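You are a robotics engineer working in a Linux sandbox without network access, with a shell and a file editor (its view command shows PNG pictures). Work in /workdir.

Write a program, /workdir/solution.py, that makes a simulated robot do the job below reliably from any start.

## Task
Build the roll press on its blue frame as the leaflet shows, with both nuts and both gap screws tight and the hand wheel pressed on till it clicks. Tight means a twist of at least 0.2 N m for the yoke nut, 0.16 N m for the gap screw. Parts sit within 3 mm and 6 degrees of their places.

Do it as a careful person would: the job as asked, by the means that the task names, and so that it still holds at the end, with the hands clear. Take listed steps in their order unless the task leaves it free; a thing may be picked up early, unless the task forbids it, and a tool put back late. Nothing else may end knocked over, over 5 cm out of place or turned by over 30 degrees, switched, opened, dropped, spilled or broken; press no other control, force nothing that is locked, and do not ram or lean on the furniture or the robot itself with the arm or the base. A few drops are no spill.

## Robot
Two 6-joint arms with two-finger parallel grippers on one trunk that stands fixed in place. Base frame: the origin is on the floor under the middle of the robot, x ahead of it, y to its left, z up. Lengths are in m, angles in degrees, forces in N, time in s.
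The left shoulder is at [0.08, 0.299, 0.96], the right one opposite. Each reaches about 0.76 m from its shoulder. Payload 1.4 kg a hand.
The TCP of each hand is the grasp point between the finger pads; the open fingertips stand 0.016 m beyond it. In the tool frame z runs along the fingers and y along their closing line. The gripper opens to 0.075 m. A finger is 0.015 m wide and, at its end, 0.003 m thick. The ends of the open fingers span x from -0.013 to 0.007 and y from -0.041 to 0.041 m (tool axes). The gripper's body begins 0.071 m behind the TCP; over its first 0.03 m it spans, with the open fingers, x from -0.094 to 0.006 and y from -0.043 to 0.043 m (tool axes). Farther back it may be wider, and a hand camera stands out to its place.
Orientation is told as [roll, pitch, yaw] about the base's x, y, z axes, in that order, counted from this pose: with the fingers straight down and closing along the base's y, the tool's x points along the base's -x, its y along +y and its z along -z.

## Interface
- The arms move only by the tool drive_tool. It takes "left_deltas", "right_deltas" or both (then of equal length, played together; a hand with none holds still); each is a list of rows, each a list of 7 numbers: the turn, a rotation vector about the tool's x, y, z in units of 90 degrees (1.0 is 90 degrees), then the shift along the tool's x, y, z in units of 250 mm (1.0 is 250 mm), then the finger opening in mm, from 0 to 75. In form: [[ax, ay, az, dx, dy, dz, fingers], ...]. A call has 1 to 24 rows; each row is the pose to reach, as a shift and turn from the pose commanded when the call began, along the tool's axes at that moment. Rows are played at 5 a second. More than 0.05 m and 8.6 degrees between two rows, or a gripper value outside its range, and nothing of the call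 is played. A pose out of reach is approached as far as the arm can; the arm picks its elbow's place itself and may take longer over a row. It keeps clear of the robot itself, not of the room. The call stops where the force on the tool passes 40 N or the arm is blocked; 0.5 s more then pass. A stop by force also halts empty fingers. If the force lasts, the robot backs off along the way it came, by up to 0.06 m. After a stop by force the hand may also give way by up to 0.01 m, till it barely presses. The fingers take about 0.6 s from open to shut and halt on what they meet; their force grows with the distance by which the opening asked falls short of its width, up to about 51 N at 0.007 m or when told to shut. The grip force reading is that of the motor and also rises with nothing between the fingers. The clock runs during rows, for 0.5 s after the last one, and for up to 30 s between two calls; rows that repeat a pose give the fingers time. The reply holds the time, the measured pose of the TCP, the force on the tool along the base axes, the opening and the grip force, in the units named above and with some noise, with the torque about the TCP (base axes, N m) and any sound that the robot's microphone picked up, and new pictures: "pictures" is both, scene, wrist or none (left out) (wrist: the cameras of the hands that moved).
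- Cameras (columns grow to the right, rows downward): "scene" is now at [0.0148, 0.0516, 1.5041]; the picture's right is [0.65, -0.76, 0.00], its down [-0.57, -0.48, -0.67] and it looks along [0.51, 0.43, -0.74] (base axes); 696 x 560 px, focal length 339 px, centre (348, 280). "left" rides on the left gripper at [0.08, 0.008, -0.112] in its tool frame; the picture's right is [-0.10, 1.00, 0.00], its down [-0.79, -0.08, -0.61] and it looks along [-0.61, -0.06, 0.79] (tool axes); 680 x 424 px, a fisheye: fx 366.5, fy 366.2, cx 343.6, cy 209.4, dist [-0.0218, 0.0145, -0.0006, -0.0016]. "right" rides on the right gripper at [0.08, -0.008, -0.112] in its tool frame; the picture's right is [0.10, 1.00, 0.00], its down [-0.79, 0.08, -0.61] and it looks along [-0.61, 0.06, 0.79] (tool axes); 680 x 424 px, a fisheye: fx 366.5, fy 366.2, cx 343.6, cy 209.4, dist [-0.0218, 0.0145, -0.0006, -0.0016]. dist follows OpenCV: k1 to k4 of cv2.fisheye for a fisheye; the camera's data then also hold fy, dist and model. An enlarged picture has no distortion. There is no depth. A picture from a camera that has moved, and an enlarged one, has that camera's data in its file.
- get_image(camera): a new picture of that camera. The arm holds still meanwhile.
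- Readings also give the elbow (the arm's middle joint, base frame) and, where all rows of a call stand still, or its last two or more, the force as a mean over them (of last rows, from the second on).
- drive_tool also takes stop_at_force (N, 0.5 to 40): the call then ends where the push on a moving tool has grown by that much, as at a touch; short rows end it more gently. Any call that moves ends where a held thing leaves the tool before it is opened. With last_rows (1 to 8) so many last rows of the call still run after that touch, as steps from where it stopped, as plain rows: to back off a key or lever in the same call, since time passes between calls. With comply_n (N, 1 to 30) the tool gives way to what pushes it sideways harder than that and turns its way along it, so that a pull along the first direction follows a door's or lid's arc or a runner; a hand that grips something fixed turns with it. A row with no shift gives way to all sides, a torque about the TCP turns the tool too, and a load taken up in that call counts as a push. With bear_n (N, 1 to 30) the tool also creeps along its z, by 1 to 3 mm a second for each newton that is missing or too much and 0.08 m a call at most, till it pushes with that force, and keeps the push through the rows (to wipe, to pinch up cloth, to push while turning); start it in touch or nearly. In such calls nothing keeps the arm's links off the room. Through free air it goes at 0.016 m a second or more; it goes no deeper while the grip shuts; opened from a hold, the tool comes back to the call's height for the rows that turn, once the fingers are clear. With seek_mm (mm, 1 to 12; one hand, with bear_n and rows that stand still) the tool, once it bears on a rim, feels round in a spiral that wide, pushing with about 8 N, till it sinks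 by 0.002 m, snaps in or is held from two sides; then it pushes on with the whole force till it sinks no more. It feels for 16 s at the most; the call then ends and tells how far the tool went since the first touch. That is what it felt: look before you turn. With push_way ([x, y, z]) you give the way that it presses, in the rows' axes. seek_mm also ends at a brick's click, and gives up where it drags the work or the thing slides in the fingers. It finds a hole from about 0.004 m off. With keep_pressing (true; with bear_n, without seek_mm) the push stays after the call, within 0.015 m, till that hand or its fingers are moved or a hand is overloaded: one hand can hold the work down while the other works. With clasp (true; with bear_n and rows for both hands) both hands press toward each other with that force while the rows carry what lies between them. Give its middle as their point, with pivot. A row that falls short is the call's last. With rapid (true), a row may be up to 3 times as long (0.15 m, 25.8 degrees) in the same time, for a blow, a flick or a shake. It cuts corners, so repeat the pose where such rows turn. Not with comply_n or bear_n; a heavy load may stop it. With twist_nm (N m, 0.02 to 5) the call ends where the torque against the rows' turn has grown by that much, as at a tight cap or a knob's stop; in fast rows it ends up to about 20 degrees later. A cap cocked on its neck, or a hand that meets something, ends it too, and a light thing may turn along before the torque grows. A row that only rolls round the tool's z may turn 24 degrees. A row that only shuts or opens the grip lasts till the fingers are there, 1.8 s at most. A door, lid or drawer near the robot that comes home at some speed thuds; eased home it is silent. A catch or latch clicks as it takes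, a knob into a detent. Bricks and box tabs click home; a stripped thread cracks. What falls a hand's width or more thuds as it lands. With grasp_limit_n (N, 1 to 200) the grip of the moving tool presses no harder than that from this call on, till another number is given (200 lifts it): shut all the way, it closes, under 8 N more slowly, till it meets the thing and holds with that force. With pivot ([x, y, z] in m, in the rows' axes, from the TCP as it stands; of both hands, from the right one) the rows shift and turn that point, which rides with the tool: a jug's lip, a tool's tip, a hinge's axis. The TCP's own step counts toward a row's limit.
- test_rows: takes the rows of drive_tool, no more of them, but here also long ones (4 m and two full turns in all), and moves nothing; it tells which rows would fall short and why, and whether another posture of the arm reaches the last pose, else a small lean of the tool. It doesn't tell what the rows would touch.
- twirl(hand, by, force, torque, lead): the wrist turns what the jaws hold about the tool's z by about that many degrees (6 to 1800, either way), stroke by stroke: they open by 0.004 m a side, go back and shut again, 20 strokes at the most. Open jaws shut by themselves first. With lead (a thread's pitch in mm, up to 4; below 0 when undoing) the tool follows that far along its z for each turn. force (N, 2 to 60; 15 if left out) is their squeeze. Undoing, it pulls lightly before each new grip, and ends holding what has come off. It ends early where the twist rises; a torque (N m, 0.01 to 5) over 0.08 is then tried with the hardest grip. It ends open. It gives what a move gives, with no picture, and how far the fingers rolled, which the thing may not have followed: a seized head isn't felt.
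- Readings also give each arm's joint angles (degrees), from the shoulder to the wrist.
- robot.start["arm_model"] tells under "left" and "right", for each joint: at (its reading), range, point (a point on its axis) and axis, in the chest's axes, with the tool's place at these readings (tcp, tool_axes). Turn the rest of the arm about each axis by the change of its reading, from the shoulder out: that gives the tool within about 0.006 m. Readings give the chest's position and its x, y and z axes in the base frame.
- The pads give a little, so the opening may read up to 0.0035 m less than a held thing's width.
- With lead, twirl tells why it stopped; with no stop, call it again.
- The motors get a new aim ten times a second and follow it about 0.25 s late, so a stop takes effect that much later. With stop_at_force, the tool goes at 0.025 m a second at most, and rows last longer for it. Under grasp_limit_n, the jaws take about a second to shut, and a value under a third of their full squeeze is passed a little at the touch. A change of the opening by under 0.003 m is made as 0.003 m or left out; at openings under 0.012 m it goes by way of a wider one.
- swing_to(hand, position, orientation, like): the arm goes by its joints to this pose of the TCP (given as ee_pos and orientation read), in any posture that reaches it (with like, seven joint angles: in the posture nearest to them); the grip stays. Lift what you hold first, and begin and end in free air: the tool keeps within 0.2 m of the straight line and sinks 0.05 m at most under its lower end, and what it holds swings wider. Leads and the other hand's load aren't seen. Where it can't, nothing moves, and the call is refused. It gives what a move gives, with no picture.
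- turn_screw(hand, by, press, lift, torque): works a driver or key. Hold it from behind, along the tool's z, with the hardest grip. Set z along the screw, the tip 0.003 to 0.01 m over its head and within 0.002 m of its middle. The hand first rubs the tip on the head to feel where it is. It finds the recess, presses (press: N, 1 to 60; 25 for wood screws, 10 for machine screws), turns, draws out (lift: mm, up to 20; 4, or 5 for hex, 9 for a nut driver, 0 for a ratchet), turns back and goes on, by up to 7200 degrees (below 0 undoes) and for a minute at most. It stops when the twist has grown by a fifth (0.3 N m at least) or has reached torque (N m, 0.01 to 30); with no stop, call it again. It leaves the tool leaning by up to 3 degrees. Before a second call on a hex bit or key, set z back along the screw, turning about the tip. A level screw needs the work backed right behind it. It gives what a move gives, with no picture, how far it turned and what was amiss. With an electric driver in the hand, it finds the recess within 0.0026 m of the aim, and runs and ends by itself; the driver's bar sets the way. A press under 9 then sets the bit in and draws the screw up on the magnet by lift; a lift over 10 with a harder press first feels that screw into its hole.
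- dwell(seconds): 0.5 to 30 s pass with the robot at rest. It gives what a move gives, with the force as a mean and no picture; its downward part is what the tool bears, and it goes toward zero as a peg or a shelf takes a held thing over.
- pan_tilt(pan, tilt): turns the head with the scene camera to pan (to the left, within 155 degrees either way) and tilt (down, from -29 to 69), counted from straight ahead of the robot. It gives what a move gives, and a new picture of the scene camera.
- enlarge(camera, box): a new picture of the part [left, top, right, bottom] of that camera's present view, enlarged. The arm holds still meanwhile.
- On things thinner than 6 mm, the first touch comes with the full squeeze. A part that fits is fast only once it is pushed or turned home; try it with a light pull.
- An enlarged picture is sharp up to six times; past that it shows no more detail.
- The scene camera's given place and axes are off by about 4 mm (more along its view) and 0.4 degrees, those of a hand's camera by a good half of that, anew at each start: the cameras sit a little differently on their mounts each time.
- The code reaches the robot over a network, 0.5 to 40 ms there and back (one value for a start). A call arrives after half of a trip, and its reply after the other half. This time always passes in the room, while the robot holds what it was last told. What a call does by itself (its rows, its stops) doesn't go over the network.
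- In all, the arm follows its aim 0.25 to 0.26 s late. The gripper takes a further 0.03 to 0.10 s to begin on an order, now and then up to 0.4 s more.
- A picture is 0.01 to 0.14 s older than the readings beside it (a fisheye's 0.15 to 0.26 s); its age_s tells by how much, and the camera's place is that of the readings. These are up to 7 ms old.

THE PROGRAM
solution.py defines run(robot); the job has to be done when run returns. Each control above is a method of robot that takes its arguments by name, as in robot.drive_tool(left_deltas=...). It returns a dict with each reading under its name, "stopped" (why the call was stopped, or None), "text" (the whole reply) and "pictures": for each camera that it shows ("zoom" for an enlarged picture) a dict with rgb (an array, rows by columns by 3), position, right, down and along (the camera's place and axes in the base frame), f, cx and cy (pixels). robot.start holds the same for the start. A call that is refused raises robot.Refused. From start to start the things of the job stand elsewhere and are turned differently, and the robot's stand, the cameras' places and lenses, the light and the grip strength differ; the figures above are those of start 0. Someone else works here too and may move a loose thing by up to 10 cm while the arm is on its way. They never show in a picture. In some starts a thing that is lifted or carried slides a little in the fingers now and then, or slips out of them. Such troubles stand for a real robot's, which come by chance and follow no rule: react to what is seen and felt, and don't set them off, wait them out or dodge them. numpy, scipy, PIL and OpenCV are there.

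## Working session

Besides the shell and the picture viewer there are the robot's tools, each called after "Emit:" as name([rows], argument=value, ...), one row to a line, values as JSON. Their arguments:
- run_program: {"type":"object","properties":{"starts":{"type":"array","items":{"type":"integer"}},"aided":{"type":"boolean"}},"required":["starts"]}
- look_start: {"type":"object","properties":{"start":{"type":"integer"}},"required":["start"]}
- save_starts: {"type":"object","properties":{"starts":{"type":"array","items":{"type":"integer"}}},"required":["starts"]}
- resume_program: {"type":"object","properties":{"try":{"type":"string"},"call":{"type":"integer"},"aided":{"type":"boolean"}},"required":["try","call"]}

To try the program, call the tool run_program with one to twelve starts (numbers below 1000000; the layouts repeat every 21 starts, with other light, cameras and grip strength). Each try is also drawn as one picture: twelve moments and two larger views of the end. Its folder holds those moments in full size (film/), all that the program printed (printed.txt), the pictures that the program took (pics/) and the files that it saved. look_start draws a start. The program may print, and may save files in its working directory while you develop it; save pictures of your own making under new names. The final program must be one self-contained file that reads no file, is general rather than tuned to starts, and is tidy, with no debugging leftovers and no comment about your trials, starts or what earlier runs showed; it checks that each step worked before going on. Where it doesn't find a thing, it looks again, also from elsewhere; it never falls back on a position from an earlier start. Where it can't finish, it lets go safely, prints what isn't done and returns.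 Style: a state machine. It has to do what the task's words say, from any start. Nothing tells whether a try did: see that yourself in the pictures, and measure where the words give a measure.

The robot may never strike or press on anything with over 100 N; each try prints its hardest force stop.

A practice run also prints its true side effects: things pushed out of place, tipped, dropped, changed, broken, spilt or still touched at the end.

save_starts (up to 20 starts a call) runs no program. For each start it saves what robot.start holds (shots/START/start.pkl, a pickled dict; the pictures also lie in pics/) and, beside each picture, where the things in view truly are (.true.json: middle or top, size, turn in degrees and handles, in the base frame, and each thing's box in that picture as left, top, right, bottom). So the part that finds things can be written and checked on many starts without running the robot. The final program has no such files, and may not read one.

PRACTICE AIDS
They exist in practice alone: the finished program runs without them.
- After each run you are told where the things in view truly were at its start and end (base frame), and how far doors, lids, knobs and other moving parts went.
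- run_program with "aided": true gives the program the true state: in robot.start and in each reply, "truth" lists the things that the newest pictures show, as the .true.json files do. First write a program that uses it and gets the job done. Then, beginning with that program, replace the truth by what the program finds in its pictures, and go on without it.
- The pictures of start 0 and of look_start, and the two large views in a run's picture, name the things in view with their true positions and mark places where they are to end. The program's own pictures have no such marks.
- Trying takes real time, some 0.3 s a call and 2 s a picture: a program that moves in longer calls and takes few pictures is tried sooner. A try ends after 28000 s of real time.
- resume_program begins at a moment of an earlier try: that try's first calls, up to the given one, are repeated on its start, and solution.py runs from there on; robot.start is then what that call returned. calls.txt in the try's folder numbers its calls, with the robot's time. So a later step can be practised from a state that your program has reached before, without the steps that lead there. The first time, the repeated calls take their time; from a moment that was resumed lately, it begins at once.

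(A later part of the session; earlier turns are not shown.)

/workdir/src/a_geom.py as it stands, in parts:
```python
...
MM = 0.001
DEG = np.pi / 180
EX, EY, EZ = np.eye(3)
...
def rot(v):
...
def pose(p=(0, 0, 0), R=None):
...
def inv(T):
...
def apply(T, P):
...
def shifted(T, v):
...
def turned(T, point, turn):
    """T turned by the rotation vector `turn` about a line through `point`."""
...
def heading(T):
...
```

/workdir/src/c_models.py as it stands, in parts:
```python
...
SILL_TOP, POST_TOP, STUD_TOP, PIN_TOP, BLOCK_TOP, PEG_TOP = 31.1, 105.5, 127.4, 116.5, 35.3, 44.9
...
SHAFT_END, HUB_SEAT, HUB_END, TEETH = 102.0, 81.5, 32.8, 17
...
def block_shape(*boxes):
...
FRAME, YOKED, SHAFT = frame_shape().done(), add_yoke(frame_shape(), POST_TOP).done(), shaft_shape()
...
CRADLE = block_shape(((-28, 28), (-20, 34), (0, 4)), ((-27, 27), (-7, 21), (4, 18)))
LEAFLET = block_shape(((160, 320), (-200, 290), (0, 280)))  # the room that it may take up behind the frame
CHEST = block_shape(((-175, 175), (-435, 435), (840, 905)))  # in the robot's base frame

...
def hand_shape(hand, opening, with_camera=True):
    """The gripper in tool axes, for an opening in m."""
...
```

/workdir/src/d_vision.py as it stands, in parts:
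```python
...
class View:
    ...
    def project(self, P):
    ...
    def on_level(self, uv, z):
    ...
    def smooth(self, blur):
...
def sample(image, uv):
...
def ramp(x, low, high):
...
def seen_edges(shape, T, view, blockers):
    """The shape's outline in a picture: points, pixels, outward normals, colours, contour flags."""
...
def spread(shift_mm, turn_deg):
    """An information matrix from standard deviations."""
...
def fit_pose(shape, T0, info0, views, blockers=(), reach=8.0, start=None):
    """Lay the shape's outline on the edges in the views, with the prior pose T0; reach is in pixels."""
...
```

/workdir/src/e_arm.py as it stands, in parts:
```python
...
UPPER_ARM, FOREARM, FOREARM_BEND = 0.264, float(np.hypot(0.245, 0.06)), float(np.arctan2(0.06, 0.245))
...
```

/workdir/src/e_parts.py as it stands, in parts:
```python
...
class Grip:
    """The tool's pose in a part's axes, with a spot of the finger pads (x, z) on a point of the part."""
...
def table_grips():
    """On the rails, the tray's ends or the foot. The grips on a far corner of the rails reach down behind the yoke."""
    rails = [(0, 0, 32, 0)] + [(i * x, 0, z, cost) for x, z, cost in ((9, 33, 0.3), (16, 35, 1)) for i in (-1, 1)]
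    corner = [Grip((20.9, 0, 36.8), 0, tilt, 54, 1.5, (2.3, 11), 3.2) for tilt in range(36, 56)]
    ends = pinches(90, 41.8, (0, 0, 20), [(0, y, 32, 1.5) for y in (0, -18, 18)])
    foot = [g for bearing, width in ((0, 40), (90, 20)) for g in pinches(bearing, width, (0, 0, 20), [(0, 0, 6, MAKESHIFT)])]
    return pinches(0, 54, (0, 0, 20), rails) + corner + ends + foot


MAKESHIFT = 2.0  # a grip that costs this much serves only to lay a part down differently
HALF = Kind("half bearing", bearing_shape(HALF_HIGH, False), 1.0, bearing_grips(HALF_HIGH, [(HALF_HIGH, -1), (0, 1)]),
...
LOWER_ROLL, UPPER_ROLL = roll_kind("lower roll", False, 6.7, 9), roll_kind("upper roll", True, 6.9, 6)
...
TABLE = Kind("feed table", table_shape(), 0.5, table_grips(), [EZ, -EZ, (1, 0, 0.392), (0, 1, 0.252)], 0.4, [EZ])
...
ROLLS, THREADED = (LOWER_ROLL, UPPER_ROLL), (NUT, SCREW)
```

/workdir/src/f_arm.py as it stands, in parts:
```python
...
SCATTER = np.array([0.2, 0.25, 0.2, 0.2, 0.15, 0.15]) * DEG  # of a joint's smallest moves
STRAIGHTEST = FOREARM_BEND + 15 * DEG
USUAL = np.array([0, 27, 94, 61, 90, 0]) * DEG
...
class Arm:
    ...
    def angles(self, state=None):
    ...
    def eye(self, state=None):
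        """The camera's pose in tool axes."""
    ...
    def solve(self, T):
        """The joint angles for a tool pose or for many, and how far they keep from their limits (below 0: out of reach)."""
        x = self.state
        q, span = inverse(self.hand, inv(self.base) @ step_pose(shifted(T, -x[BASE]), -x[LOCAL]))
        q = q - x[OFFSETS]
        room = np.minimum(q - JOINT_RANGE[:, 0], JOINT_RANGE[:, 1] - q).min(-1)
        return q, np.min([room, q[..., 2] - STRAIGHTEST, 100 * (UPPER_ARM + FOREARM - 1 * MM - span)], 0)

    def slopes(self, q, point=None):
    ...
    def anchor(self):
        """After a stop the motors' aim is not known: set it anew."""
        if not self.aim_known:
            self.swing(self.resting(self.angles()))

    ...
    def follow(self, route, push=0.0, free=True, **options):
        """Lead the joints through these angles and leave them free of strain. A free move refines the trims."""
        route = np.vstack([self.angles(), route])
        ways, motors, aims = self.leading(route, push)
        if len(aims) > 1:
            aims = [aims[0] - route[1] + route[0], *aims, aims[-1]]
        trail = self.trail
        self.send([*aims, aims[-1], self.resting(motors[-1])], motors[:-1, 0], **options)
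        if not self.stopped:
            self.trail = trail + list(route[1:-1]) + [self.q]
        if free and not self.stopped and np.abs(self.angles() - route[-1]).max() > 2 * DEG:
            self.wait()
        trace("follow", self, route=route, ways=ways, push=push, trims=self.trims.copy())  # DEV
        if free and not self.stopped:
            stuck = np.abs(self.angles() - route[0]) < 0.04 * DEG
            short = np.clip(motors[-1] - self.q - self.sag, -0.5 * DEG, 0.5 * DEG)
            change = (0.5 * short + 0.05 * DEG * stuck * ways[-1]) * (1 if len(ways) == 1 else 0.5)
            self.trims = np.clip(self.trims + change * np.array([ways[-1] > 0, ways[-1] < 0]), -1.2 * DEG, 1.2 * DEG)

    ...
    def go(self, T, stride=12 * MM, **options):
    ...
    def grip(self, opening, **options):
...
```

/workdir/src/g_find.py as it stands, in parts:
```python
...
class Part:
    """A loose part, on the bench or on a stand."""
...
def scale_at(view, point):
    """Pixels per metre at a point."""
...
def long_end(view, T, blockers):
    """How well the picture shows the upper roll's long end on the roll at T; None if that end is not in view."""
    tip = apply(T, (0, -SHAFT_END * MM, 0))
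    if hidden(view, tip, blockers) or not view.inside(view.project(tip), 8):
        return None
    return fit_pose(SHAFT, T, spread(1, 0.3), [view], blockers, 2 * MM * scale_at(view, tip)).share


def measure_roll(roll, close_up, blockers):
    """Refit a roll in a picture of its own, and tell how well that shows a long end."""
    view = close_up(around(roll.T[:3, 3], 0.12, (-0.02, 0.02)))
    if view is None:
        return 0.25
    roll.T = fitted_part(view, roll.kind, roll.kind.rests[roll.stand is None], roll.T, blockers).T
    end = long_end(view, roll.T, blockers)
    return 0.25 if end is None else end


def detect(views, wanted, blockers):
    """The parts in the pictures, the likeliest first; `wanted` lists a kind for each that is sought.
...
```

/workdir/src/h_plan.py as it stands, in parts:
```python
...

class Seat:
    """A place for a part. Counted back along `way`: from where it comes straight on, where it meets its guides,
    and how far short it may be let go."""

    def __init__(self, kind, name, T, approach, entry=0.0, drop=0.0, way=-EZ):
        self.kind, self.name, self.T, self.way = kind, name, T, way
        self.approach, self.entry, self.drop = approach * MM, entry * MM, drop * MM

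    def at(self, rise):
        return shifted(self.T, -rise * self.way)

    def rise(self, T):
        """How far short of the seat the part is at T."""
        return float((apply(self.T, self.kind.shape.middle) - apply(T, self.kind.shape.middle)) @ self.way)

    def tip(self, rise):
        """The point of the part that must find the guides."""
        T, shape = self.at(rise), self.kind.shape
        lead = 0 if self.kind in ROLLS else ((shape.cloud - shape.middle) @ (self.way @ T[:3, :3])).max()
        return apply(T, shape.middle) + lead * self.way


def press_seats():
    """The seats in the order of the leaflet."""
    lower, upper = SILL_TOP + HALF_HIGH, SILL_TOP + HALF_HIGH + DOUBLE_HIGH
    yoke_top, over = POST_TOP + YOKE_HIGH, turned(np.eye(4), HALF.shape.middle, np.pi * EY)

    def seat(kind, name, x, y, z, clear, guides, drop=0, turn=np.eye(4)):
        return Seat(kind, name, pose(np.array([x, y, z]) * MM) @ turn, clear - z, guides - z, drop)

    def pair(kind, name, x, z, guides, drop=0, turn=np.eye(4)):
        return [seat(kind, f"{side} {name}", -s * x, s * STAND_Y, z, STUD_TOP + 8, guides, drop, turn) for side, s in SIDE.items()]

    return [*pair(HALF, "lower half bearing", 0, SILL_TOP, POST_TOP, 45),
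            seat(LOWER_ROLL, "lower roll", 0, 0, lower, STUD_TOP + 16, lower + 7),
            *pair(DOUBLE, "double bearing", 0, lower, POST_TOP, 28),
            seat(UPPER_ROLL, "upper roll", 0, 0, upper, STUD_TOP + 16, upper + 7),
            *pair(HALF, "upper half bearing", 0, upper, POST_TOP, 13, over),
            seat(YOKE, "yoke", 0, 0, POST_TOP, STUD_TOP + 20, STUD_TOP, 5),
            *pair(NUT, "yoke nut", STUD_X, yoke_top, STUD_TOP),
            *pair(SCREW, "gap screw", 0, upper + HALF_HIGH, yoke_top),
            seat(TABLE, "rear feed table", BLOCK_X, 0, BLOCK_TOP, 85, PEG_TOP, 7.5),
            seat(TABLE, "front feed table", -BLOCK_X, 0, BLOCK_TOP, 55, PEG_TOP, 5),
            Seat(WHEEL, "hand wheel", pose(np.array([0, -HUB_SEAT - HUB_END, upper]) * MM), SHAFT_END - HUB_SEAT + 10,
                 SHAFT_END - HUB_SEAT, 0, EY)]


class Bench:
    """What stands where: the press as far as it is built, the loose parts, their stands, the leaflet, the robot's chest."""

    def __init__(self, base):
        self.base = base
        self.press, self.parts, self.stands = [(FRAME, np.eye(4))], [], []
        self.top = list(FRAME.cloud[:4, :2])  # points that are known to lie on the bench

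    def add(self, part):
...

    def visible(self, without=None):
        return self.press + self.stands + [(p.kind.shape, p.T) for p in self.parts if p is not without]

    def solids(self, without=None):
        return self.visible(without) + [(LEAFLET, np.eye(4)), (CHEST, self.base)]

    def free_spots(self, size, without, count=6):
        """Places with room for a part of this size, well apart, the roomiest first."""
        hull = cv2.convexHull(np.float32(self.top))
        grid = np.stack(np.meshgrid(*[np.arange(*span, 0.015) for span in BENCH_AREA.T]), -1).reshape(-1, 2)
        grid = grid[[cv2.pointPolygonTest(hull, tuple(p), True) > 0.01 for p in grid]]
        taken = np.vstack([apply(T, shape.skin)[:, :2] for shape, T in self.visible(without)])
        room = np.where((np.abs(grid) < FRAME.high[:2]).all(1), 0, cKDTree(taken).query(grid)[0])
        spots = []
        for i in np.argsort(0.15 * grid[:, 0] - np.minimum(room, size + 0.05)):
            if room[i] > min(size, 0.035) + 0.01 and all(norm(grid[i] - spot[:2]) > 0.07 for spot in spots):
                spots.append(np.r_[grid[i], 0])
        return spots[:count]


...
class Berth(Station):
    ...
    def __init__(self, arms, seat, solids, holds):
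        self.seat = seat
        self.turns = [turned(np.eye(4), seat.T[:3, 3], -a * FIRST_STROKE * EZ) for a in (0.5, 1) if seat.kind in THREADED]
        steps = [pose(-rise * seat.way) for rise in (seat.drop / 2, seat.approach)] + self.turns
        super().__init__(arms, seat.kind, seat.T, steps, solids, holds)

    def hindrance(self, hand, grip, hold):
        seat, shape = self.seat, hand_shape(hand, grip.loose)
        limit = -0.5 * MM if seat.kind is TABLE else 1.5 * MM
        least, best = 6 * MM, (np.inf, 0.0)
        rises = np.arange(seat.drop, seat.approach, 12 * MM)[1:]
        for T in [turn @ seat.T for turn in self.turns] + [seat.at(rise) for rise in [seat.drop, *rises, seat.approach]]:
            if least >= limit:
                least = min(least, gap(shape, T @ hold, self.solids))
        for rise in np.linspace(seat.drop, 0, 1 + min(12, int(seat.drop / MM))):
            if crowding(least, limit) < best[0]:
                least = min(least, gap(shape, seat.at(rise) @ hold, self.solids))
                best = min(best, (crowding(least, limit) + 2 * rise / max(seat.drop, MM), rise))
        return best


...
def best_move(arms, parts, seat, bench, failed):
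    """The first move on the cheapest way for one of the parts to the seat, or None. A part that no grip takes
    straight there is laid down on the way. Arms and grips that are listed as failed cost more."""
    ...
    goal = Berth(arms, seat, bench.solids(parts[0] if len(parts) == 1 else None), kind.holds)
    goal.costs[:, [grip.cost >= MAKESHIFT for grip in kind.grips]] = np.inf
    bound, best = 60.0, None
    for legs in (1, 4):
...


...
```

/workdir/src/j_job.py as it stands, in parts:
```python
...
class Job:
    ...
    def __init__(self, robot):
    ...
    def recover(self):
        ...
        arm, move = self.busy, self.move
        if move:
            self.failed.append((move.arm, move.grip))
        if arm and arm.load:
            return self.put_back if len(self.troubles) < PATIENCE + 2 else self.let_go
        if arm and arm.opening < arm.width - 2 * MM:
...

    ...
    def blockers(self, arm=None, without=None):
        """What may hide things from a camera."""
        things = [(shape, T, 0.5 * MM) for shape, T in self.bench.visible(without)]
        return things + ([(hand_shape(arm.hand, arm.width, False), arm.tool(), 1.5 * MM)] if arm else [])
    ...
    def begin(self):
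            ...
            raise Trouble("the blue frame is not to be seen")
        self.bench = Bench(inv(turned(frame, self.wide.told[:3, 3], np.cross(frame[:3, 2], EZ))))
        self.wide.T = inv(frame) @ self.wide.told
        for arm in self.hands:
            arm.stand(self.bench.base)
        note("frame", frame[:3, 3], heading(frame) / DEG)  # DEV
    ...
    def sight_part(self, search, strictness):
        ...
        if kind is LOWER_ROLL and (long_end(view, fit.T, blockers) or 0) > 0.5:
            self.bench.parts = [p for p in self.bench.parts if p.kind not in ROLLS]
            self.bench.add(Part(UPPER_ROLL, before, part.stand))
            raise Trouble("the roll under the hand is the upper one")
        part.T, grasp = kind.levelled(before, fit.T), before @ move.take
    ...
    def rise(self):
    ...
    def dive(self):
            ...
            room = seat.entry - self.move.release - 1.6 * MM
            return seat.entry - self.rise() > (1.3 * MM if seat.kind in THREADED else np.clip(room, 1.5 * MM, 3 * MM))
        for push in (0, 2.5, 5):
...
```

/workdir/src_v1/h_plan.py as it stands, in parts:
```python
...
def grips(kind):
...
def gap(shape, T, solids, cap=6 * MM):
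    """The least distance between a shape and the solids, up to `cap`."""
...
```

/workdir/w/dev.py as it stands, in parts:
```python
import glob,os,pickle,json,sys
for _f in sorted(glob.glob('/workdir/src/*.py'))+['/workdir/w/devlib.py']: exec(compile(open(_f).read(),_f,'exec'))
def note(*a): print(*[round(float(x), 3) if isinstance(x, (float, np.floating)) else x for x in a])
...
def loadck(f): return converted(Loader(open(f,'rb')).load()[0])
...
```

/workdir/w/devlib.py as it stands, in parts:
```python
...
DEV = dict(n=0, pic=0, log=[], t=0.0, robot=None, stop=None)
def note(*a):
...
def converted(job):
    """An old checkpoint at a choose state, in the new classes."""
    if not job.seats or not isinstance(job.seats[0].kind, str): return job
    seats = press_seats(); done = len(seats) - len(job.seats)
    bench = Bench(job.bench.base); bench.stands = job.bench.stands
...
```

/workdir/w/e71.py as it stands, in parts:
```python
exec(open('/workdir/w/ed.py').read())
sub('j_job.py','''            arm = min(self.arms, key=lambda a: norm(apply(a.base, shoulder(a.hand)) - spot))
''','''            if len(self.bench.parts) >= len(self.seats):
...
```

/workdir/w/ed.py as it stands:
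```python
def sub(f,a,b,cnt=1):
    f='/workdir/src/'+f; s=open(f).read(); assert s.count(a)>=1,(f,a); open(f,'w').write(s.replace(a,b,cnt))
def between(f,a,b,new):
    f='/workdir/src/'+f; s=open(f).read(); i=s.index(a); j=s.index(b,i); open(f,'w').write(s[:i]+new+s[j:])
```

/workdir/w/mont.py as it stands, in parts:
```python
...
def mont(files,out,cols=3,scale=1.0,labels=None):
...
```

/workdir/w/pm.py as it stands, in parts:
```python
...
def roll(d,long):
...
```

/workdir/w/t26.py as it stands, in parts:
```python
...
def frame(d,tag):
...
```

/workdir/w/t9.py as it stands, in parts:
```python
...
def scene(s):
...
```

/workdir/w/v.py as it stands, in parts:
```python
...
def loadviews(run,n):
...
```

```bash
cd /workdir && cat > w/e72.py <<'EOF'
exec(open('/workdir/w/ed.py').read())
sub('c_models.py','''LEAFLET = block_shape(((160, 320), (-200, 290), (0, 280)))  # the room that it may take up behind the frame
''','''LEAFLET = block_shape(((0, 150), (-215, 215), (0, 280)))  # the room that it takes up behind the middle of its foot
''')
open('/workdir/src/g_find.py','a').write('''

def find_leaflet(view):
    """The leaflet's pose behind the frame: the line on the bench at which its light paper begins."""
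    light = np.log(view.smooth(0.7).mean(-1) + 15)
    places = np.stack(np.meshgrid(np.arange(0.1, 0.34, 0.003), np.arange(-0.2, 0.2, 0.01), 0), -1).reshape(-1, 1, 3)
    tries = []
    for yaw in np.arange(-25, 25) * DEG:
        R = rot(yaw * EZ)
        line = places + np.linspace(-0.21, 0.21, 22)[:, None] * R[:, 1]
        paper, bench = (sample(light, view.project(line + x * MM * R[:, 0])) for x in (5, -7))
        merits = np.minimum(paper - bench, 0.4).mean(1)
        tries.append((merits.max(), pose(places[merits.argmax(), 0], R)))
    note("leaflet", max(t[0] for t in tries))  # DEV
    return max(tries, key=lambda t: t[0])[1]
''')
sub('h_plan.py','''    def __init__(self, base):
        self.base = base
''','''    def __init__(self, base, leaflet):
        self.base, self.fixtures = base, [(LEAFLET, leaflet), (CHEST, base)]
''')
between('h_plan.py','    def visible(self, without=None):','    def free_spots','''    def solids(self, without=None):
        return self.press + self.stands + [(p.kind.shape, p.T) for p in self.parts if p is not without] + self.fixtures

''')
sub('h_plan.py','self.visible(without)])','self.solids(without)])')
sub('j_job.py','self.bench.visible(without)]','self.bench.solids(without)]')
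sub('j_job.py','''        self.bench = Bench(inv(turned(frame, self.wide.told[:3, 3], np.cross(frame[:3, 2], EZ))))
        self.wide.T = inv(frame) @ self.wide.told
''','''        self.wide.T = inv(frame) @ self.wide.told
        self.bench = Bench(inv(turned(frame, self.wide.told[:3, 3], np.cross(frame[:3, 2], EZ))), find_leaflet(self.wide))
''')
s=open('/workdir/w/devlib.py').read()
s=s.replace('''    if not job.seats or not isinstance(job.seats[0].kind, str): return job
''','''    if job.bench is not None and not hasattr(job.bench, "fixtures"): job.bench.fixtures = [(LEAFLET, pose((0.22, 0, 0))), (CHEST, job.bench.base)]
    fresh = {s.name: s for s in press_seats()}
    for s in job.seats:
        if s.name in fresh: s.__dict__.update(fresh[s.name].__dict__)
    if not job.seats or not isinstance(job.seats[0].kind, str): return job
''')
open('/workdir/w/devlib.py','w').write(s)
EOF
python3 w/e72.py; ls runs/043_start216/pics | head -5; cat > w/t77.py <<'EOF'
exec(open('/workdir/w/v.py').read().split("if __name__")[0])
ims=[];labs=[]
import time
runs=sorted(glob.glob('runs/038_*')+glob.glob('runs/043_*'),key=lambda r:int(r[-3:])%21)
for r in runs:
    job=loadck(sorted(glob.glob(r+'/c*_survey.ck'))[0]); v=job.wide
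    f=sorted(glob.glob(r+'/pics/*scene.png'))
    if not f: print(r,'no pic'); continue
    v.rgb=cv2.imread(f[0])[:,:,::-1].copy(); v.cache={}; t0=time.time()
    T=find_leaflet(v); print(r[-3:],f[0][-14:],T[:3,3],round(heading(T)/DEG),round(time.time()-t0,1),end=' ')
    P=v.project(apply(T,np.array([[0,-.215,0],[0,.215,0]]))); c=P.mean(0).astype(int)
    im=cv2.resize(v.rgb[:,:,::-1],None,fx=2,fy=2); cv2.line(im,tuple((P[0]*2+.5).astype(int)),tuple((P[1]*2+.5).astype(int)),(0,0,255),1)
    ims.append(im[2*c[1]-60:2*c[1]+40,2*c[0]-200:2*c[0]+200]); labs.append(r[-3:])
mont(ims,'w/m1.png',4,1,labs)
EOF
python3 w/t77.py | cut -c1-100 | head -8
```

```text
000_left.json
000_left.png
000_right.json
000_right.png
000_scene.json
leaflet 0.176
210 /000_scene.png [ 0.24 -0.18  0.  ] -1 0.3 leaflet 0.175
231 /000_scene.png [0.3 0.1 0. ] -1 0.3 leaflet 0.172
211 /000_scene.png [0.34 0.14 0.  ] -4 0.3 leaflet 0.192
212 /000_scene.png [ 0.17 -0.03  0.  ] 22 0.3 leaflet 0.236
213 /000_scene.png [0.19 0.09 0.  ] 0 0.3 leaflet 0.357
214 /000_scene.png [ 0.21 -0.08  0.  ] 8 0.3 leaflet 0.241
215 /000_scene.png [ 0.34 -0.04  0.  ] 8 0.3 leaflet 0.186
```

```bash
cd /workdir && ls runs/043_start216/pics | grep png | head -8 | tr '\n' ' '; ls runs/043_start216/pics | grep scene.png | tr '\n' ' '; ls runs/013_start*/wide.png | wc -l; ls -d runs/013_start* | tr '\n' ' '
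```

```text
000_left.png 000_right.png 000_scene.png 003_scene.png 004_zoom.png 005_zoom.png 006_zoom.png 007_zoom.png 000_scene.png 003_scene.png 10
runs/013_start1 runs/013_start2 runs/013_start21 runs/013_start25 runs/013_start32 runs/013_start47 runs/013_start55 runs/013_start70 runs/013_start8 runs/013_start9 
```

```bash
cd /workdir && sed -i 's/cv2.imread(f\[0\])/cv2.imread(f[-1])/; s/f\[0\]\[-14:\]/f[-1][-14:]/' w/t77.py && python3 w/t77.py | grep -o 'leaflet.*' | awk '{printf "%s ",$2}'
```

```text
0.395 0.387 0.386 0.355 0.396 0.394 0.343 0.358 0.362 0.391 0.357 0.383 0.384 0.386 0.397 0.381 0.375 0.344 0.377 0.358 0.366 0.398 0.375 0.385 
```

View /workdir/w/m1.png

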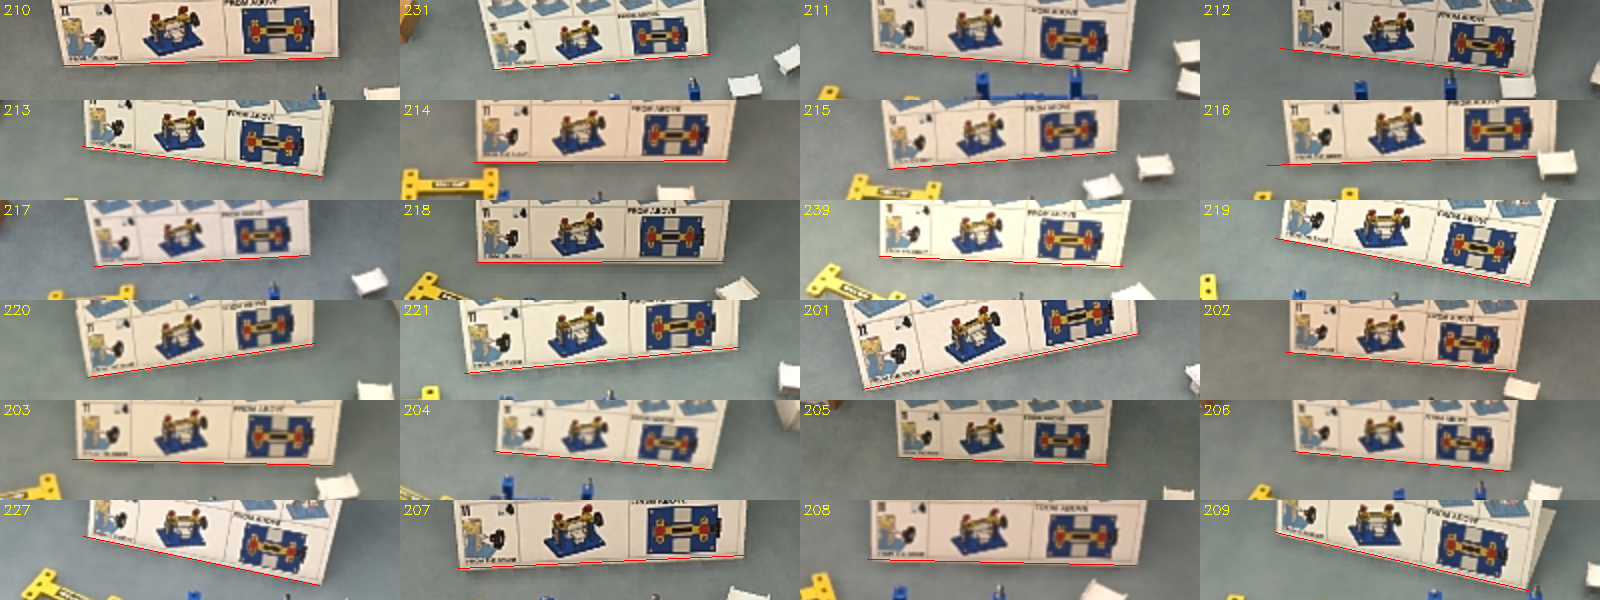

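```bash
cd /workdir && sed -i 's/((0, 150), (-215, 215), (0, 280))/((0, 150), (-225, 225), (0, 280))/' src/c_models.py && cat > w/t78.py <<'EOF'
exec(open('/workdir/w/v.py').read().split("if __name__")[0])
VERBOSE=True
ims=[]
for run,c,n in (('043_start239','c0019_search',24),('043_start239','c0127_search',131),('043_start231','c00*_search',None)):
    f=glob.glob(f'runs/{run}/{c}.ck') or sorted(glob.glob(f'runs/{run}/c*_search.ck'))
    job=loadck(f[0]); n=n or int(sorted(glob.glob(f'runs/{run}/v*.pkl'))[1][-8:-4]); V=loadviews(run,n)
    job.bench.parts=[]; bl=job.blockers()
    D=detect(V,[LOWER_ROLL]*2,bl)
    print(run,n,[(p.T[:3,3]/MM//1,round(heading(p.T)/DEG),round(p.merit,2),p.stand is not None) for p in D])
    im=V[0].rgb[:,:,::-1].copy()
    for p in D:
        for u in seen_edges(p.kind.shape,p.T,V[0],bl)[1]: cv2.circle(im,(int(u[0]),int(u[1])),1,(0,255,0),-1)
    ims.append(im)
mont(ims,'w/m1.png',3,0.8)
EOF
python3 w/t78.py | sed 's/np.float64//g'| cut -c1-200
```

```text
   tried [('lowe', [-0.1, 0.0, 1.0], (0.53)), ('lowe', [-0.1, 0.0, 1.0], (0.52))]
   tried [('lowe', [0.2, 0.0, 1.0], (0.18)), ('lowe', [0.2, 0.0, 1.0], (0.17)), ('lowe', [0.2, -0.0, 1.0], (0.14)), ('lowe', [0.2, -0.0, 1.0], (0.14))]
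   tried [('lowe', [0.2, -0.0, 1.0], (0.06))]
   tried [('lowe', [-0.1, 0.0, 1.0], (0.53)), ('lowe', [-0.0, 0.0, 1.0], (0.48))]
043_start239 24 [(array([-111.,  290.,   31.]), 0, (0.53), True), (array([-182.,  290.,   31.]), 1, (0.53), True)]
   tried [('lowe', [-0.1, 0.0, 1.0], (0.53)), ('lowe', [-0.1, 0.0, 1.0], (0.52))]
   tried [('lowe', [-0.1, 0.0, 1.0], (0.2)), ('lowe', [0.2, 0.0, 1.0], (0.18)), ('lowe', [0.0, -0.0, 1.0], (0.18)), ('lowe', [0.1, -0.0, 1.0], (0.16))]
   tried [('lowe', [0.2, -0.0, 1.0], (0.06))]
   tried [('lowe', [-0.1, 0.0, 1.0], (0.54)), ('lowe', [-0.1, 0.0, 1.0], (0.44))]
043_start239 131 [(array([-111.,  290.,   31.]), 0, (0.54), True), (array([-182.,  290.,   31.]), 1, (0.53), True)]
   tried []
   tried [('lowe', [-0.1, 0.0, 1.0], (0.66)), ('lowe', [0.1, 0.0, 1.0], (0.65))]
   tried [('lowe', [-0.2, 0.0, 1.0], (0.24)), ('lowe', [0.0, 0.0, 1.0], (0.21)), ('lowe', [0.0, -0.0, 1.0], (0.19)), ('lowe', [0.1, -0.0, 1.0], (0.17))]
   tried [('lowe', [0.1, -0.0, 1.0], (0.14)), ('lowe', [-0.1, -0.0, 1.0], (0.1)), ('lowe', [0.1, 0.0, 1.0], (-0.01)), ('lowe', [0.1, 0.0, 1.0], (-0.01))]
   tried [('lowe', [-0.2, 0.0, 1.0], (0.26)), ('lowe', [0.2, 0.0, 1.0], (0.24)), ('lowe', [-0.1, -0.0, 1.0], (0.18)), ('lowe', [-0.2, -0.0, 1.0], (0.17))]
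   tried [('lowe', [-0.1, 0.0, 1.0], (0.6)), ('lowe', [-0.1, 0.0, 1.0], (0.47))]
043_start231 24 [(array([-144.,  238.,   30.]), 10, (0.66), True), (array([-73., 250.,  31.]), 10, (0.6), True)]
```

View /workdir/w/m1.png

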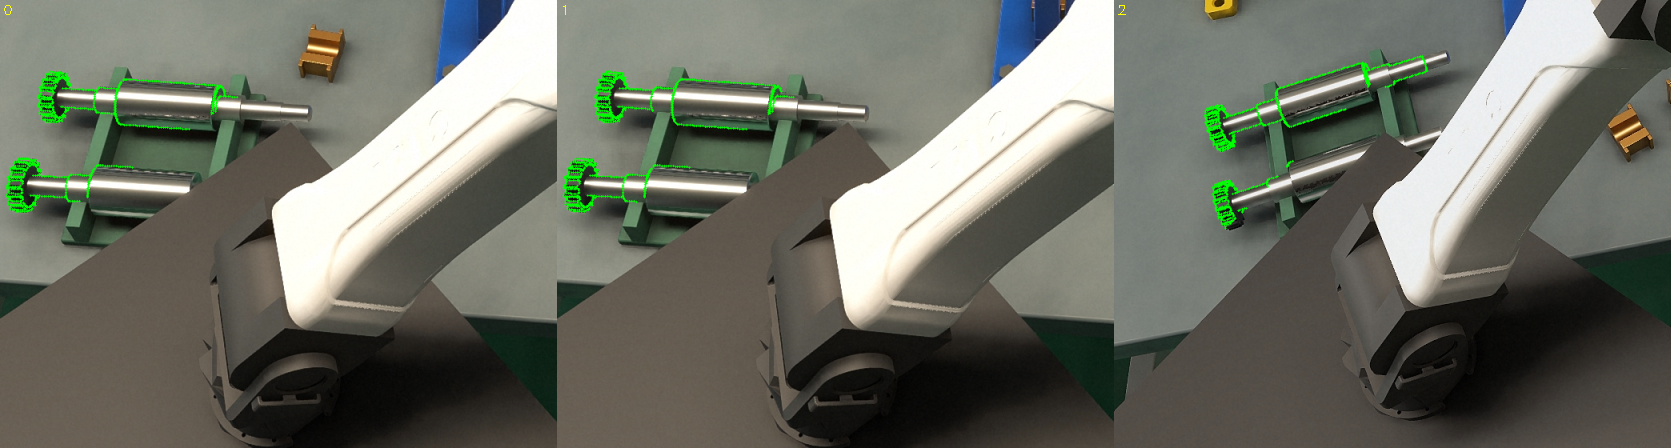

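```bash
cd /workdir && cat > w/t79.py <<'EOF'
exec(open('/workdir/w/v.py').read().split("if __name__")[0])
for run,vi,uv in (('043_start239',0,(290/.8,122/.8)),('043_start239',1,((722-557)/.8,378/.8)),('043_start231',0,((1390-1114)/.8,136/.8))):
    v=loadviews(run,24)[vi]; v.T=v.told
    print(run,v.told[:3,3],[ (v.on_level(np.array(uv),z)/MM).round().tolist() for z in (0.88,0.895,0.905)])
EOF
python3 w/t79.py; grep -E 'stock|plan (lower|upper) roll' runs/043_start231/notes.txt | cut -c1-150 | sed -n 2,8p
```

```text
043_start239 [0.   0.06 1.5 ] [[158.0, 419.0, 880.0], [154.0, 410.0, 895.0], [152.0, 404.0, 905.0]]
043_start239 [0.   0.06 1.5 ] [[-72.0, 420.0, 880.0], [-70.0, 411.0, 895.0], [-69.0, 405.0, 905.0]]
043_start231 [0.02 0.04 1.5 ] [[158.0, 410.0, 880.0], [154.0, 401.0, 895.0], [152.0, 395.0, 905.0]]
[26 58s] stock 16 of 16 [0.46 0.  ] [('upper ', [-72, 245], 0.6), ('lower ', [-144, 242], 0.47)]
[97 196s] plan lower roll lower (1.9, [('l', 2)], 21) [-0.3  -0.23 -0.92] [ 0.4  -0.17 -0.9 ] 0.0
[190 325s] plan upper roll upper (0.2, [('l', 2)], 0) [ 0.05 -0.17 -0.98] [ 0.   -0.17 -0.98] 0.0
```

```bash
cd /workdir && cat > w/e73.py <<'EOF'
exec(open('/workdir/w/ed.py').read())
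sub('j_job.py','things = [(shape, T, 0.5 * MM) for shape, T in self.bench.solids(without)]','things = [(shape, T, -CHEST_MARGIN * MM if shape is CHEST else 0.5 * MM) for shape, T in self.bench.solids(without)]')
sub('c_models.py','''CHEST = block_shape(((-175, 175), (-435, 435), (840, 905)))  # in the robot's base frame''','''CHEST_MARGIN = 22  # by which the hands keep off the robot's chest plate, which is given in its base frame
CHEST = block_shape(np.array([(-72, 154), (-408, 408), (870, 893)]) + (-CHEST_MARGIN, CHEST_MARGIN))''')
sub('j_job.py','''            self.bench.parts = [p for p in self.bench.parts if p.kind not in ROLLS]
            self.bench.add(Part(UPPER_ROLL, before, part.stand))
''','''            for roll in [p for p in self.bench.parts if p.kind in ROLLS]:
                roll.kind = UPPER_ROLL if roll is part else LOWER_ROLL
''')
between('g_find.py','    tip = apply(T, (0, -SHAFT_END * MM, 0))','def measure_roll','''    if seen_edges(SHAFT, T, view, blockers)[4].sum() < 0.4 * seen_edges(SHAFT, T, view, [])[4].sum() + 5:
        return None
    return fit_pose(SHAFT, T, spread(1, 0.3), [view], blockers, 2 * MM * scale_at(view, T[:3, 3])).share


''')
# reach
sub('f_arm.py','STRAIGHTEST = FOREARM_BEND + 15 * DEG','STRAIGHTEST = FOREARM_BEND + 10 * DEG')
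sub('f_arm.py','''        return q, np.min([room, q[..., 2] - STRAIGHTEST, 100 * (UPPER_ARM + FOREARM - 1 * MM - span)], 0)
''','''        room = np.min([room, 0.75 * (q[..., 2] - STRAIGHTEST), 100 * (UPPER_ARM + FOREARM - 1 * MM - span)], 0)
        return q + np.maximum(STRAIGHTEST - q[..., 2:3], 0) * (0, -0.5, 1, -0.5, 0, 0), room
''')
sub('f_arm.py','''        """The joint angles for a tool pose or for many, and how far they keep from their limits (below 0: out of reach)."""''','''        """The joint angles for a tool pose or for many, and how far they keep from their limits.
        Below 0 the pose is out of reach, and the angles come as near to it as the elbow allows."""''')
# lost aim
sub('f_arm.py','''        if free and not self.stopped:
            stuck =''','''        if free and not self.stopped and np.abs(self.angles() - route[-1]).max() > 3.5 * DEG:
            self.aim_known = False
            self.anchor()
        elif free and not self.stopped:
            stuck =''')
sub('f_arm.py','''        """After a stop the motors' aim is not known: set it anew."""''','''        """Where the motors' aim is in doubt, as after a stop, set it anew."""''')
sub('j_job.py','''        if move:
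            self.failed.append((move.arm, move.grip))
''','''        if move:
            self.failed.append((move.arm, move.grip))
            move.arm.aim_known = False
''')
# rear table
between('h_plan.py','class Seat:','    def rise(self, T):','''class Seat:
    """A place for a part. Counted back along `way`: from where it comes straight on, where it meets its guides,
    and how far short it may be let go. Where it comes on, it leans by so much to spare the arm some reach."""

    def __init__(self, kind, name, T, approach, entry=0.0, drop=0.0, way=-EZ, lean=0.0):
        self.kind, self.name, self.T, self.way = kind, name, T, way
        self.approach, self.entry, self.drop, self.lean = approach * MM, entry * MM, drop * MM, lean * DEG

    def at(self, rise):
        lean = self.lean * ramp(rise, self.approach / 2, self.approach)
        return shifted(turned(self.T, apply(self.T, self.kind.shape.middle), -lean * EY), -rise * self.way)

''')
sub('h_plan.py','''    def seat(kind, name, x, y, z, clear, guides, drop=0, turn=np.eye(4)):
        return Seat(kind, name, pose(np.array([x, y, z]) * MM) @ turn, clear - z, guides - z, drop)
''','''    def seat(kind, name, x, y, z, clear, guides, drop=0, turn=np.eye(4), lean=0):
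        return Seat(kind, name, pose(np.array([x, y, z]) * MM) @ turn, clear - z, guides - z, drop, -EZ, lean)
''')
sub('h_plan.py','BLOCK_TOP, 85, PEG_TOP, 7.5),','BLOCK_TOP, 85, PEG_TOP, 7.5, lean=2),')
sub('h_plan.py','steps = [pose(-rise * seat.way) for rise in (seat.drop / 2, seat.approach)] + self.turns','steps = [seat.at(rise) @ inv(seat.T) for rise in (seat.drop / 2, seat.approach / 2, seat.approach)] + self.turns')
between('h_plan.py','        seat, shape = self.seat, hand_shape(hand, grip.loose)','        for rise in np.linspace(seat.drop','''        seat, shape = self.seat, hand_shape(hand, grip.loose)
        limit, passing = (-0.5 * MM, hand_shape(hand, grip.width)) if seat.kind is TABLE else (1.5 * MM, shape)
        least, best = 6 * MM, (np.inf, 0.0)
        rises = np.arange(seat.drop, seat.approach, 12 * MM)[1:]
        for T in [turn @ seat.T for turn in self.turns] + [seat.at(rise) for rise in [seat.drop, *rises, seat.approach]]:
            if least >= limit:
                least = min(least, gap(passing, T @ hold, self.solids))
''')
EOF
python3 w/e73.py; sed -n '/^def block_shape/,/^$/p' src/c_models.py; cat > w/t80.py <<'EOF'
exec(open('/workdir/w/dev.py').read())
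import time
for r in sorted(glob.glob('runs/043_*')+glob.glob('runs/038_*')):
    txt=open(r+'/notes.txt').read().splitlines()
    for nm in ('rear feed table','front feed table'):
        l=[x for x in txt if x.endswith('== choose '+nm)]
        if not l or (nm[0]=='f' and r[-3:] not in ('216','215')): continue
        job=loadck(f"{r}/c{int(l[0][1:].split()[0]):04d}_choose.ck"); seat=job.seats[0]; t0=time.time()
        m=best_move(job.arms,[p for p in job.bench.parts if p.kind is seat.kind],seat,job.bench,[])
        if m is None: print(r[-3:],nm,'NONE'); continue
        arm=[a for a in job.arms if a.hand[0]==m.note[1][-1][0]][0]; g=seat.kind.grips[m.note[1][-1][1]]
        print(r[-3:],nm[0],m.note[:2],'tilt',round(np.degrees(np.arccos(-g.T[2,2]))),'J3',[round(arm.solve(seat.at(x)@g.T)[0][2]/DEG) for x in (seat.drop,seat.approach/2,seat.approach)],round(time.time()-t0,1))
EOF
python3 w/t80.py; python3 w/t78.py | grep -v tried | sed 's/np.float64//g'| cut -c1-200
```

```text
def block_shape(*boxes):
    s = Shape(3.0)
    for box in boxes:
        s.box(*box, "green", edges=False)
    return s.done()

202 r (8.7, [('r', 215)]) tilt 50 J3 [34, 31, 35] 0.8
203 r (12.8, [('r', 27), ('l', 214)]) tilt 49 J3 [38, 35, 38] 1.0
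204 r (9.1, [('r', 217)]) tilt 52 J3 [39, 36, 40] 0.9
207 r (8.7, [('r', 214)]) tilt 49 J3 [31, 27, 32] 0.6
209 r (14.1, [('r', 64), ('l', 212)]) tilt 47 J3 [34, 30, 34] 1.1
212 r (8.2, [('r', 214)]) tilt 49 J3 [34, 30, 34] 0.2
214 r (9.3, [('r', 217)]) tilt 52 J3 [36, 33, 37] 0.7
215 r (14.9, [('r', 30), ('l', 214)]) tilt 49 J3 [33, 30, 34] 1.0
215 f (5.0, [('r', 66)]) tilt 60 J3 [97, 97, 96] 0.0
216 r (9.3, [('r', 217)]) tilt 52 J3 [36, 34, 38] 0.9
216 f (3.6, [('r', 65)]) tilt 55 J3 [92, 91, 91] 0.0
217 r (8.5, [('r', 215)]) tilt 50 J3 [35, 32, 37] 0.6
219 r (7.4, [('r', 213)]) tilt 48 J3 [36, 33, 37] 0.3
220 r (9.2, [('r', 217)]) tilt 52 J3 [37, 35, 38] 0.7
221 r (8.4, [('r', 215)]) tilt 50 J3 [36, 33, 37] 0.6
227 r (8.9, [('r', 216)]) tilt 51 J3 [37, 34, 38] 0.7
231 r (3.6, [('l', 194)]) tilt 20 J3 [96, 94, 94] 1.2
043_start239 24 [(array([-111.,  290.,   31.]), 0, (0.52), True), (array([-184.,  289.,   31.]), -1, (0.51), True)]
043_start239 131 [(array([-111.,  290.,   31.]), 0, (0.52), True), (array([-184.,  289.,   31.]), -1, (0.52), True)]
043_start231 24 [(array([-73., 250.,  31.]), 10, (0.61), True), (array([-145.,  237.,   30.]), 9, (0.59), True)]
```

```bash
cd /workdir && python3 - <<'EOF'
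exec(open('/workdir/w/ed.py').read())
sub('h_plan.py','ramp(rise, self.approach / 2, self.approach)','ramp(rise, self.entry + 7 * MM, self.approach)')
EOF
for s in 212 215 216 217 219 220 221 231; do echo "## $s"; awk '/== carry rear feed/{p=1} /== complete rear feed/{p=0} p' runs/043_start$s/notes.txt | grep -E 'dive|lowered|check|TROUBLE|revised' | sed -E 's/ +/ /g; s/\[ /[/g; s/ \]/]/g; s/^\[([0-9]+) [0-9]+s\]/\1/' | cut -c1-110; done
```

```text
## 212
859 dive [0.12 0.16 7. 0.18 0.1 0.03] 2.602 [-1.26 -0.95 -0.38]
859 lowered [0.12 0.16 7. 0.18 0.1 0.03] 6.429 [-1.26 -0.95 -0.38]
866 check rear feed table 0.0 0 [0. 0. 0. 0. 0. 0.] 0.0 0.0
869 check rear feed table 0.92 59 [0.02 0.06 0.17 -0.05 0.02 0.04] 0.86 0.19
## 215
989 dive [-1.26 1.68 7.9 0.74 0.26 0.68] 1.699 [-3.77 2.14 -0.69]
989 lowered [-1.26 1.68 7.9 0.74 0.26 0.68] 6.429 [-3.77 2.14 -0.69]
996 check rear feed table 0.0 0 [0. 0. 0. 0. 0. 0.] 0.0 0.0
999 check rear feed table 0.92 59 [-0. 0.18 0.15 -0.06 0. -0.09] 0.85 0.22
## 216
1015 dive [1.62 -1.14 9.25 -0.32 -0.16 0.4] 0.355 [-2.23 1.33 -0.44]
1055 dive [1.75 -1.38 -0.43 -0.62 -1.34 -0.56] 10.033 [2.26 -1.02 -1.3]
1055 lowered [1.75 -1.38 -0.43 -0.62 -1.34 -0.56] 0.0 [2.26 -1.02 -1.3]
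1061 check rear feed table 0.0 0 [0. 0. 0. 0. 0. 0.] 0.0 0.0
1064 check rear feed table 0.92 61 [-0.02 0.02 0. -0.08 -0.03 0.02] 0.86 0.22
## 217
936 dive [-0.48 0.06 7.34 0.75 -0.1 0.37] 2.264 [1.06 0.91 1.23]
936 lowered [-0.48 0.06 7.34 0.75 -0.1 0.37] 6.429 [1.06 0.91 1.23]
942 check rear feed table 0.0 0 [0. 0. 0. 0. 0. 0.] 0.0 0.0
945 check rear feed table 0.9 63 [0.01 0.09 0.23 0.39 -0.01 -0.57] 0.84 0.24
## 219
986 dive [0.67 1.4 5.77 0.47 0.28 0.06] 3.833 [2.39 1.98 -0.]
986 lowered [0.67 1.4 5.77 0.47 0.28 0.06] 4.286 [2.39 1.98 -0.]
992 check rear feed table 0.0 0 [0. 0. 0. 0. 0. 0.] 0.0 0.0
995 check rear feed table 0.92 59 [-0. 0.05 0.14 0.16 -0.04 -0.28] 0.85 0.24
## 220
873 dive [0.64 -0.32 3.7 0.34 -0.01 -0.21] 5.902 [0.98 -1.03 0.24]
873 lowered [0.64 -0.32 3.7 0.34 -0.01 -0.21] 3.214 [0.98 -1.03 0.24]
879 check rear feed table 0.0 0 [0. 0. 0. 0. 0. 0.] 0.0 0.0
882 check rear feed table 0.92 61 [-0.28 -0.04 0.82 0.09 -0.26 -0.12] 0.86 0.23
## 221
907 dive [1.07 0.24 9.22 0.63 0.02 0.27] 0.383 [2.34 1.88 0.42]
921 dive [2.36 1.17 15.86 0.77 -0.11 0.22] -6.256 [1.4 1.65 -0.07]
934 dive [1.05 -0.34 7.79 0.41 0.4 0.17] 1.814 [-2.02 -1.29 -0.83]
934 lowered [1.05 -0.34 7.79 0.41 0.4 0.17] 6.429 [-2.02 -1.29 -0.83]
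940 check rear feed table 0.0 0 [0. 0. 0. 0. 0. 0.] 0.0 0.0
943 check rear feed table 0.92 59 [0.01 -0.17 0.14 0.06 -0.01 0.25] 0.85 0.22
## 231
854 dive [0.37 -0.21 1.35 0.25 0.31 -0.16] 8.255 [1.24 -0.32 -1.29]
854 lowered [0.37 -0.21 1.35 0.25 0.31 -0.16] 0.0 [1.24 -0.32 -1.29]
860 check rear feed table 0.0 0 [0. 0. 0. 0. 0. 0.] 0.0 0.0
863 check rear feed table 0.92 62 [0. 0.1 0.08 -0.71 0.01 0.8] 0.86 0.22
```

```bash
cd /workdir && python3 - <<'EOF'
exec(open('/workdir/w/ed.py').read())
sub('e_parts.py','corner = [Grip((20.9, 0, 36.8), 0, tilt, 54, 1.5, (2.3, 11), 3.2) for tilt in range(36, 56)]','corner = [Grip((20.9, 0, 36.8), 0, tilt, 54, 1.5 + 7 * max(0, tilt - 51), (2.3, 11), 3.2) for tilt in np.r_[36:52, 51.5, 52, 52.5]]')
sub('e_parts.py','MAKESHIFT = 2.0  # a grip that costs this much','MAKESHIFT = 2.0  # a grip that costs just this much')
sub('h_plan.py','grip.cost >= MAKESHIFT','grip.cost == MAKESHIFT')
sub('j_job.py','np.clip(room, 1.5 * MM, 3 * MM)','np.clip(room, 1.2 * MM, 3 * MM)')
EOF
python3 w/t80.py; for s in 214 216 231; do echo "## $s"; grep -B7 TROUBLE runs/043_start$s/notes.txt | grep -vE 'no arm|== |stock|^--' | sed -E 's/ +/ /g; s/\[ /[/g; s/ \]/]/g; s/^\[([0-9]+) [0-9]+s\]/\1/' | cut -c1-120 | head -32; done
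```

```text
202 r (8.4, [('r', 214)]) tilt 49 J3 [29, 28, 31] 0.8
203 r (12.7, [('r', 27), ('l', 213)]) tilt 48 J3 [34, 33, 34] 1.0
204 r (8.8, [('r', 216)]) tilt 51 J3 [35, 34, 36] 0.8
207 r (8.2, [('r', 214)]) tilt 49 J3 [31, 30, 32] 0.2
209 r (13.7, [('r', 64), ('l', 212)]) tilt 47 J3 [34, 33, 34] 1.2
212 r (7.8, [('r', 214)]) tilt 49 J3 [34, 33, 34] 0.3
214 r (9.2, [('r', 216)]) tilt 51 J3 [32, 31, 33] 0.8
215 r (14.5, [('r', 30), ('l', 214)]) tilt 49 J3 [33, 33, 34] 1.0
215 f (5.0, [('r', 66)]) tilt 60 J3 [97, 97, 96] 0.0
216 r (9.1, [('r', 216)]) tilt 51 J3 [32, 32, 34] 1.0
216 f (3.6, [('r', 65)]) tilt 55 J3 [92, 91, 91] 0.0
217 r (8.2, [('r', 214)]) tilt 49 J3 [31, 30, 32] 0.2
219 r (7.1, [('r', 212)]) tilt 47 J3 [32, 31, 32] 0.3
220 r (9.0, [('r', 216)]) tilt 51 J3 [33, 33, 34] 0.8
221 r (8.0, [('r', 214)]) tilt 49 J3 [32, 31, 33] 0.3
227 r (8.6, [('r', 215)]) tilt 50 J3 [32, 32, 33] 0.8
231 r (3.6, [('l', 194)]) tilt 20 J3 [96, 95, 94] 1.3
## 214
73 locate 0.82 [0.09 -0.55 0.62 0.03 -0.09 -0.03] chi 0.7
73 check left lower half bearing 0.72 37 [-0.01 0.23 -0.06 -0.13 0.06 -0.21] 0.65 0.56
73 plan right lower half bearing right (1.3, [('r', 74)], 1) [0.57 0.02 -0.82] [0.57 0. -0.82] 11.25
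79 part half bearing 0.0 [-0.34 -0.22 -0.06 0. 0. -0.06]
79 TROUBLE the half bearing is not where it was seen
519 stroke [-0.45 -0.15 0.46] [0.8 -0.8 -0.1] -0.01 22.4
524 settled 4 0.91 [-0.86 0.72 -1.93 0.35 0.52 0.37]
525 stroke [-1.22 0.08 -0.27] [0.31 -1.5 0.5] 0.04 22.0
528 locate 0.54 [-0.22 0.35 0.42 -0.07 0. 0.03] chi 0.3
529 knob 0.39 [-0.06 0.27 -0.41 0.05 0.01 0.] 0.0
536 settled 6 5.16 [-4.33 2.02 -6.05 1.33 0.84 0.26]
536 TROUBLE the fingers do not get round the left yoke nut
738 settled 6 2.43 [-1.7 -0.98 -1.93 -0.05 -0.53 -0.9]
741 locate 0.68 [0.33 0.09 -0.02 0.04 -0.04 0.04] chi 0.1
748 settled 6 2.68 [-2. -1.12 -5.34 1.38 -0.77 -3.05]
750 locate 0.67 [-0.07 0.39 -0.01 0.05 -0.03 0.04] chi 0.1
760 settled 6 8.27 [-5.66 -4.39 -13.58 2.06 -0.35 -5.54]
762 locate 0.66 [-0.92 0.41 -0.29 0.05 0.01 0.01] chi 0.8
772 settled 6 5.88 [-4.39 -2.31 -11.58 2.32 -0.82 -5.28]
772 TROUBLE the left gap screw cannot be lined up
1002 settled 1 0.65 [0.92 0.27 -0.12 -0.2 -0.33 -0.04]
1015 twists [0. 0. 0.08 0.12 0.11 0.16 0.2 0.2 0.22 0.22 0.19 0.29 0.37 0.73]
1019 locate 0.68 [0.47 0.35 0.89 0.14 -0.06 -0.07] chi 0.9
1020 knob 0.41 [0.03 -0.35 0.56 0.02 -0.02 9.22] 0.553
## 216
276 locate 0.74 [3.01 -3.14 2.38 -0.16 -0.04 -0.14] chi 24.4
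276 check upper roll 0.54 203 [0.32 0.37 1.69 0.51 -9.15 0.11] 0.51 0.37
276 plan left upper half bearing left (4.1, [('l', 593)], 7) [0.63 -0.11 -0.77] [0.64 0. -0.77] 11.917
280 part half bearing 0.0 [0. 0. 0. 0. 0. 0.]
280 TROUBLE the half bearing is not where it was seen
354 plan yoke yoke (2.6, [('l', 163)], 0) [0.57 -0.02 -0.82] [0.57 0. -0.82] 0.0
361 locate 0.84 [6.37 4.5 -4.04 0.13 0.04 0.34] chi 13.8
361 part yoke 0.84 [5.46 2.48 -0.27 -0.01 -0.01 0.19]
366 locate 0.77 [4.39 -2.76 -2.53 0.18 -0.07 0.02] chi 10.7
366 part yoke 0.77 [3.83 -2.01 -0.36 0.06 -0.08 0.04]
376 settled 10 2.09 [-1.69 0.06 -2.28 1.02 1.47 0.18]
376 TROUBLE the fingers do not get round the yoke
394 part yoke 0.73 [-0.39 -1.5 -0.38 0.07 -0.1 0.13]
395 settled 1 0.55 [0.41 -0.3 0.21 0.7 -0.15 0.39]
396 width 23.7 24.0
400 locate 0.63 [-4.14 -2.55 2.63 -0.19 0.16 -0.23] chi 11.6
401 held 0.1 23 [0.42 0.56 1.29 -0.09 0.18 0.05]
402 held 0.21 55 [-9.62 0.91 -23.25 1.68 29.62 -0.14]
402 TROUBLE the yoke is not seen in the fingers
1061 locate 0.37 [0.44 0.89 1. 0.06 0.05 -0.01] chi 2.0
1061 check rear feed table 0.0 0 [0. 0. 0. 0. 0. 0.] 0.0 0.0
1064 check rear feed table 0.92 61 [-0.02 0.02 0. -0.08 -0.03 0.02] 0.86 0.22
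## 231
918 part hand wheel 0.86 [0.58 -0.74 -0.44 0.11 -0.22 0.89]
921 locate 0.77 [-1.73 -0.3 -0.06 0.04 0.09 -0.23] chi 0.3
921 part hand wheel 0.77 [-1.34 -0.26 0.02 0.04 0.09 -0.2]
924 settled 3 0.51 [0.18 -0.49 -0.16 -0.15 -0.64 0.3]
925 width 59.6 60.8
929 locate 0.63 [-0.72 -1.27 0.11 -0.11 0.06 0.06] chi 1.0
929 TROUBLE the hand wheel is not seen in the fingers
```

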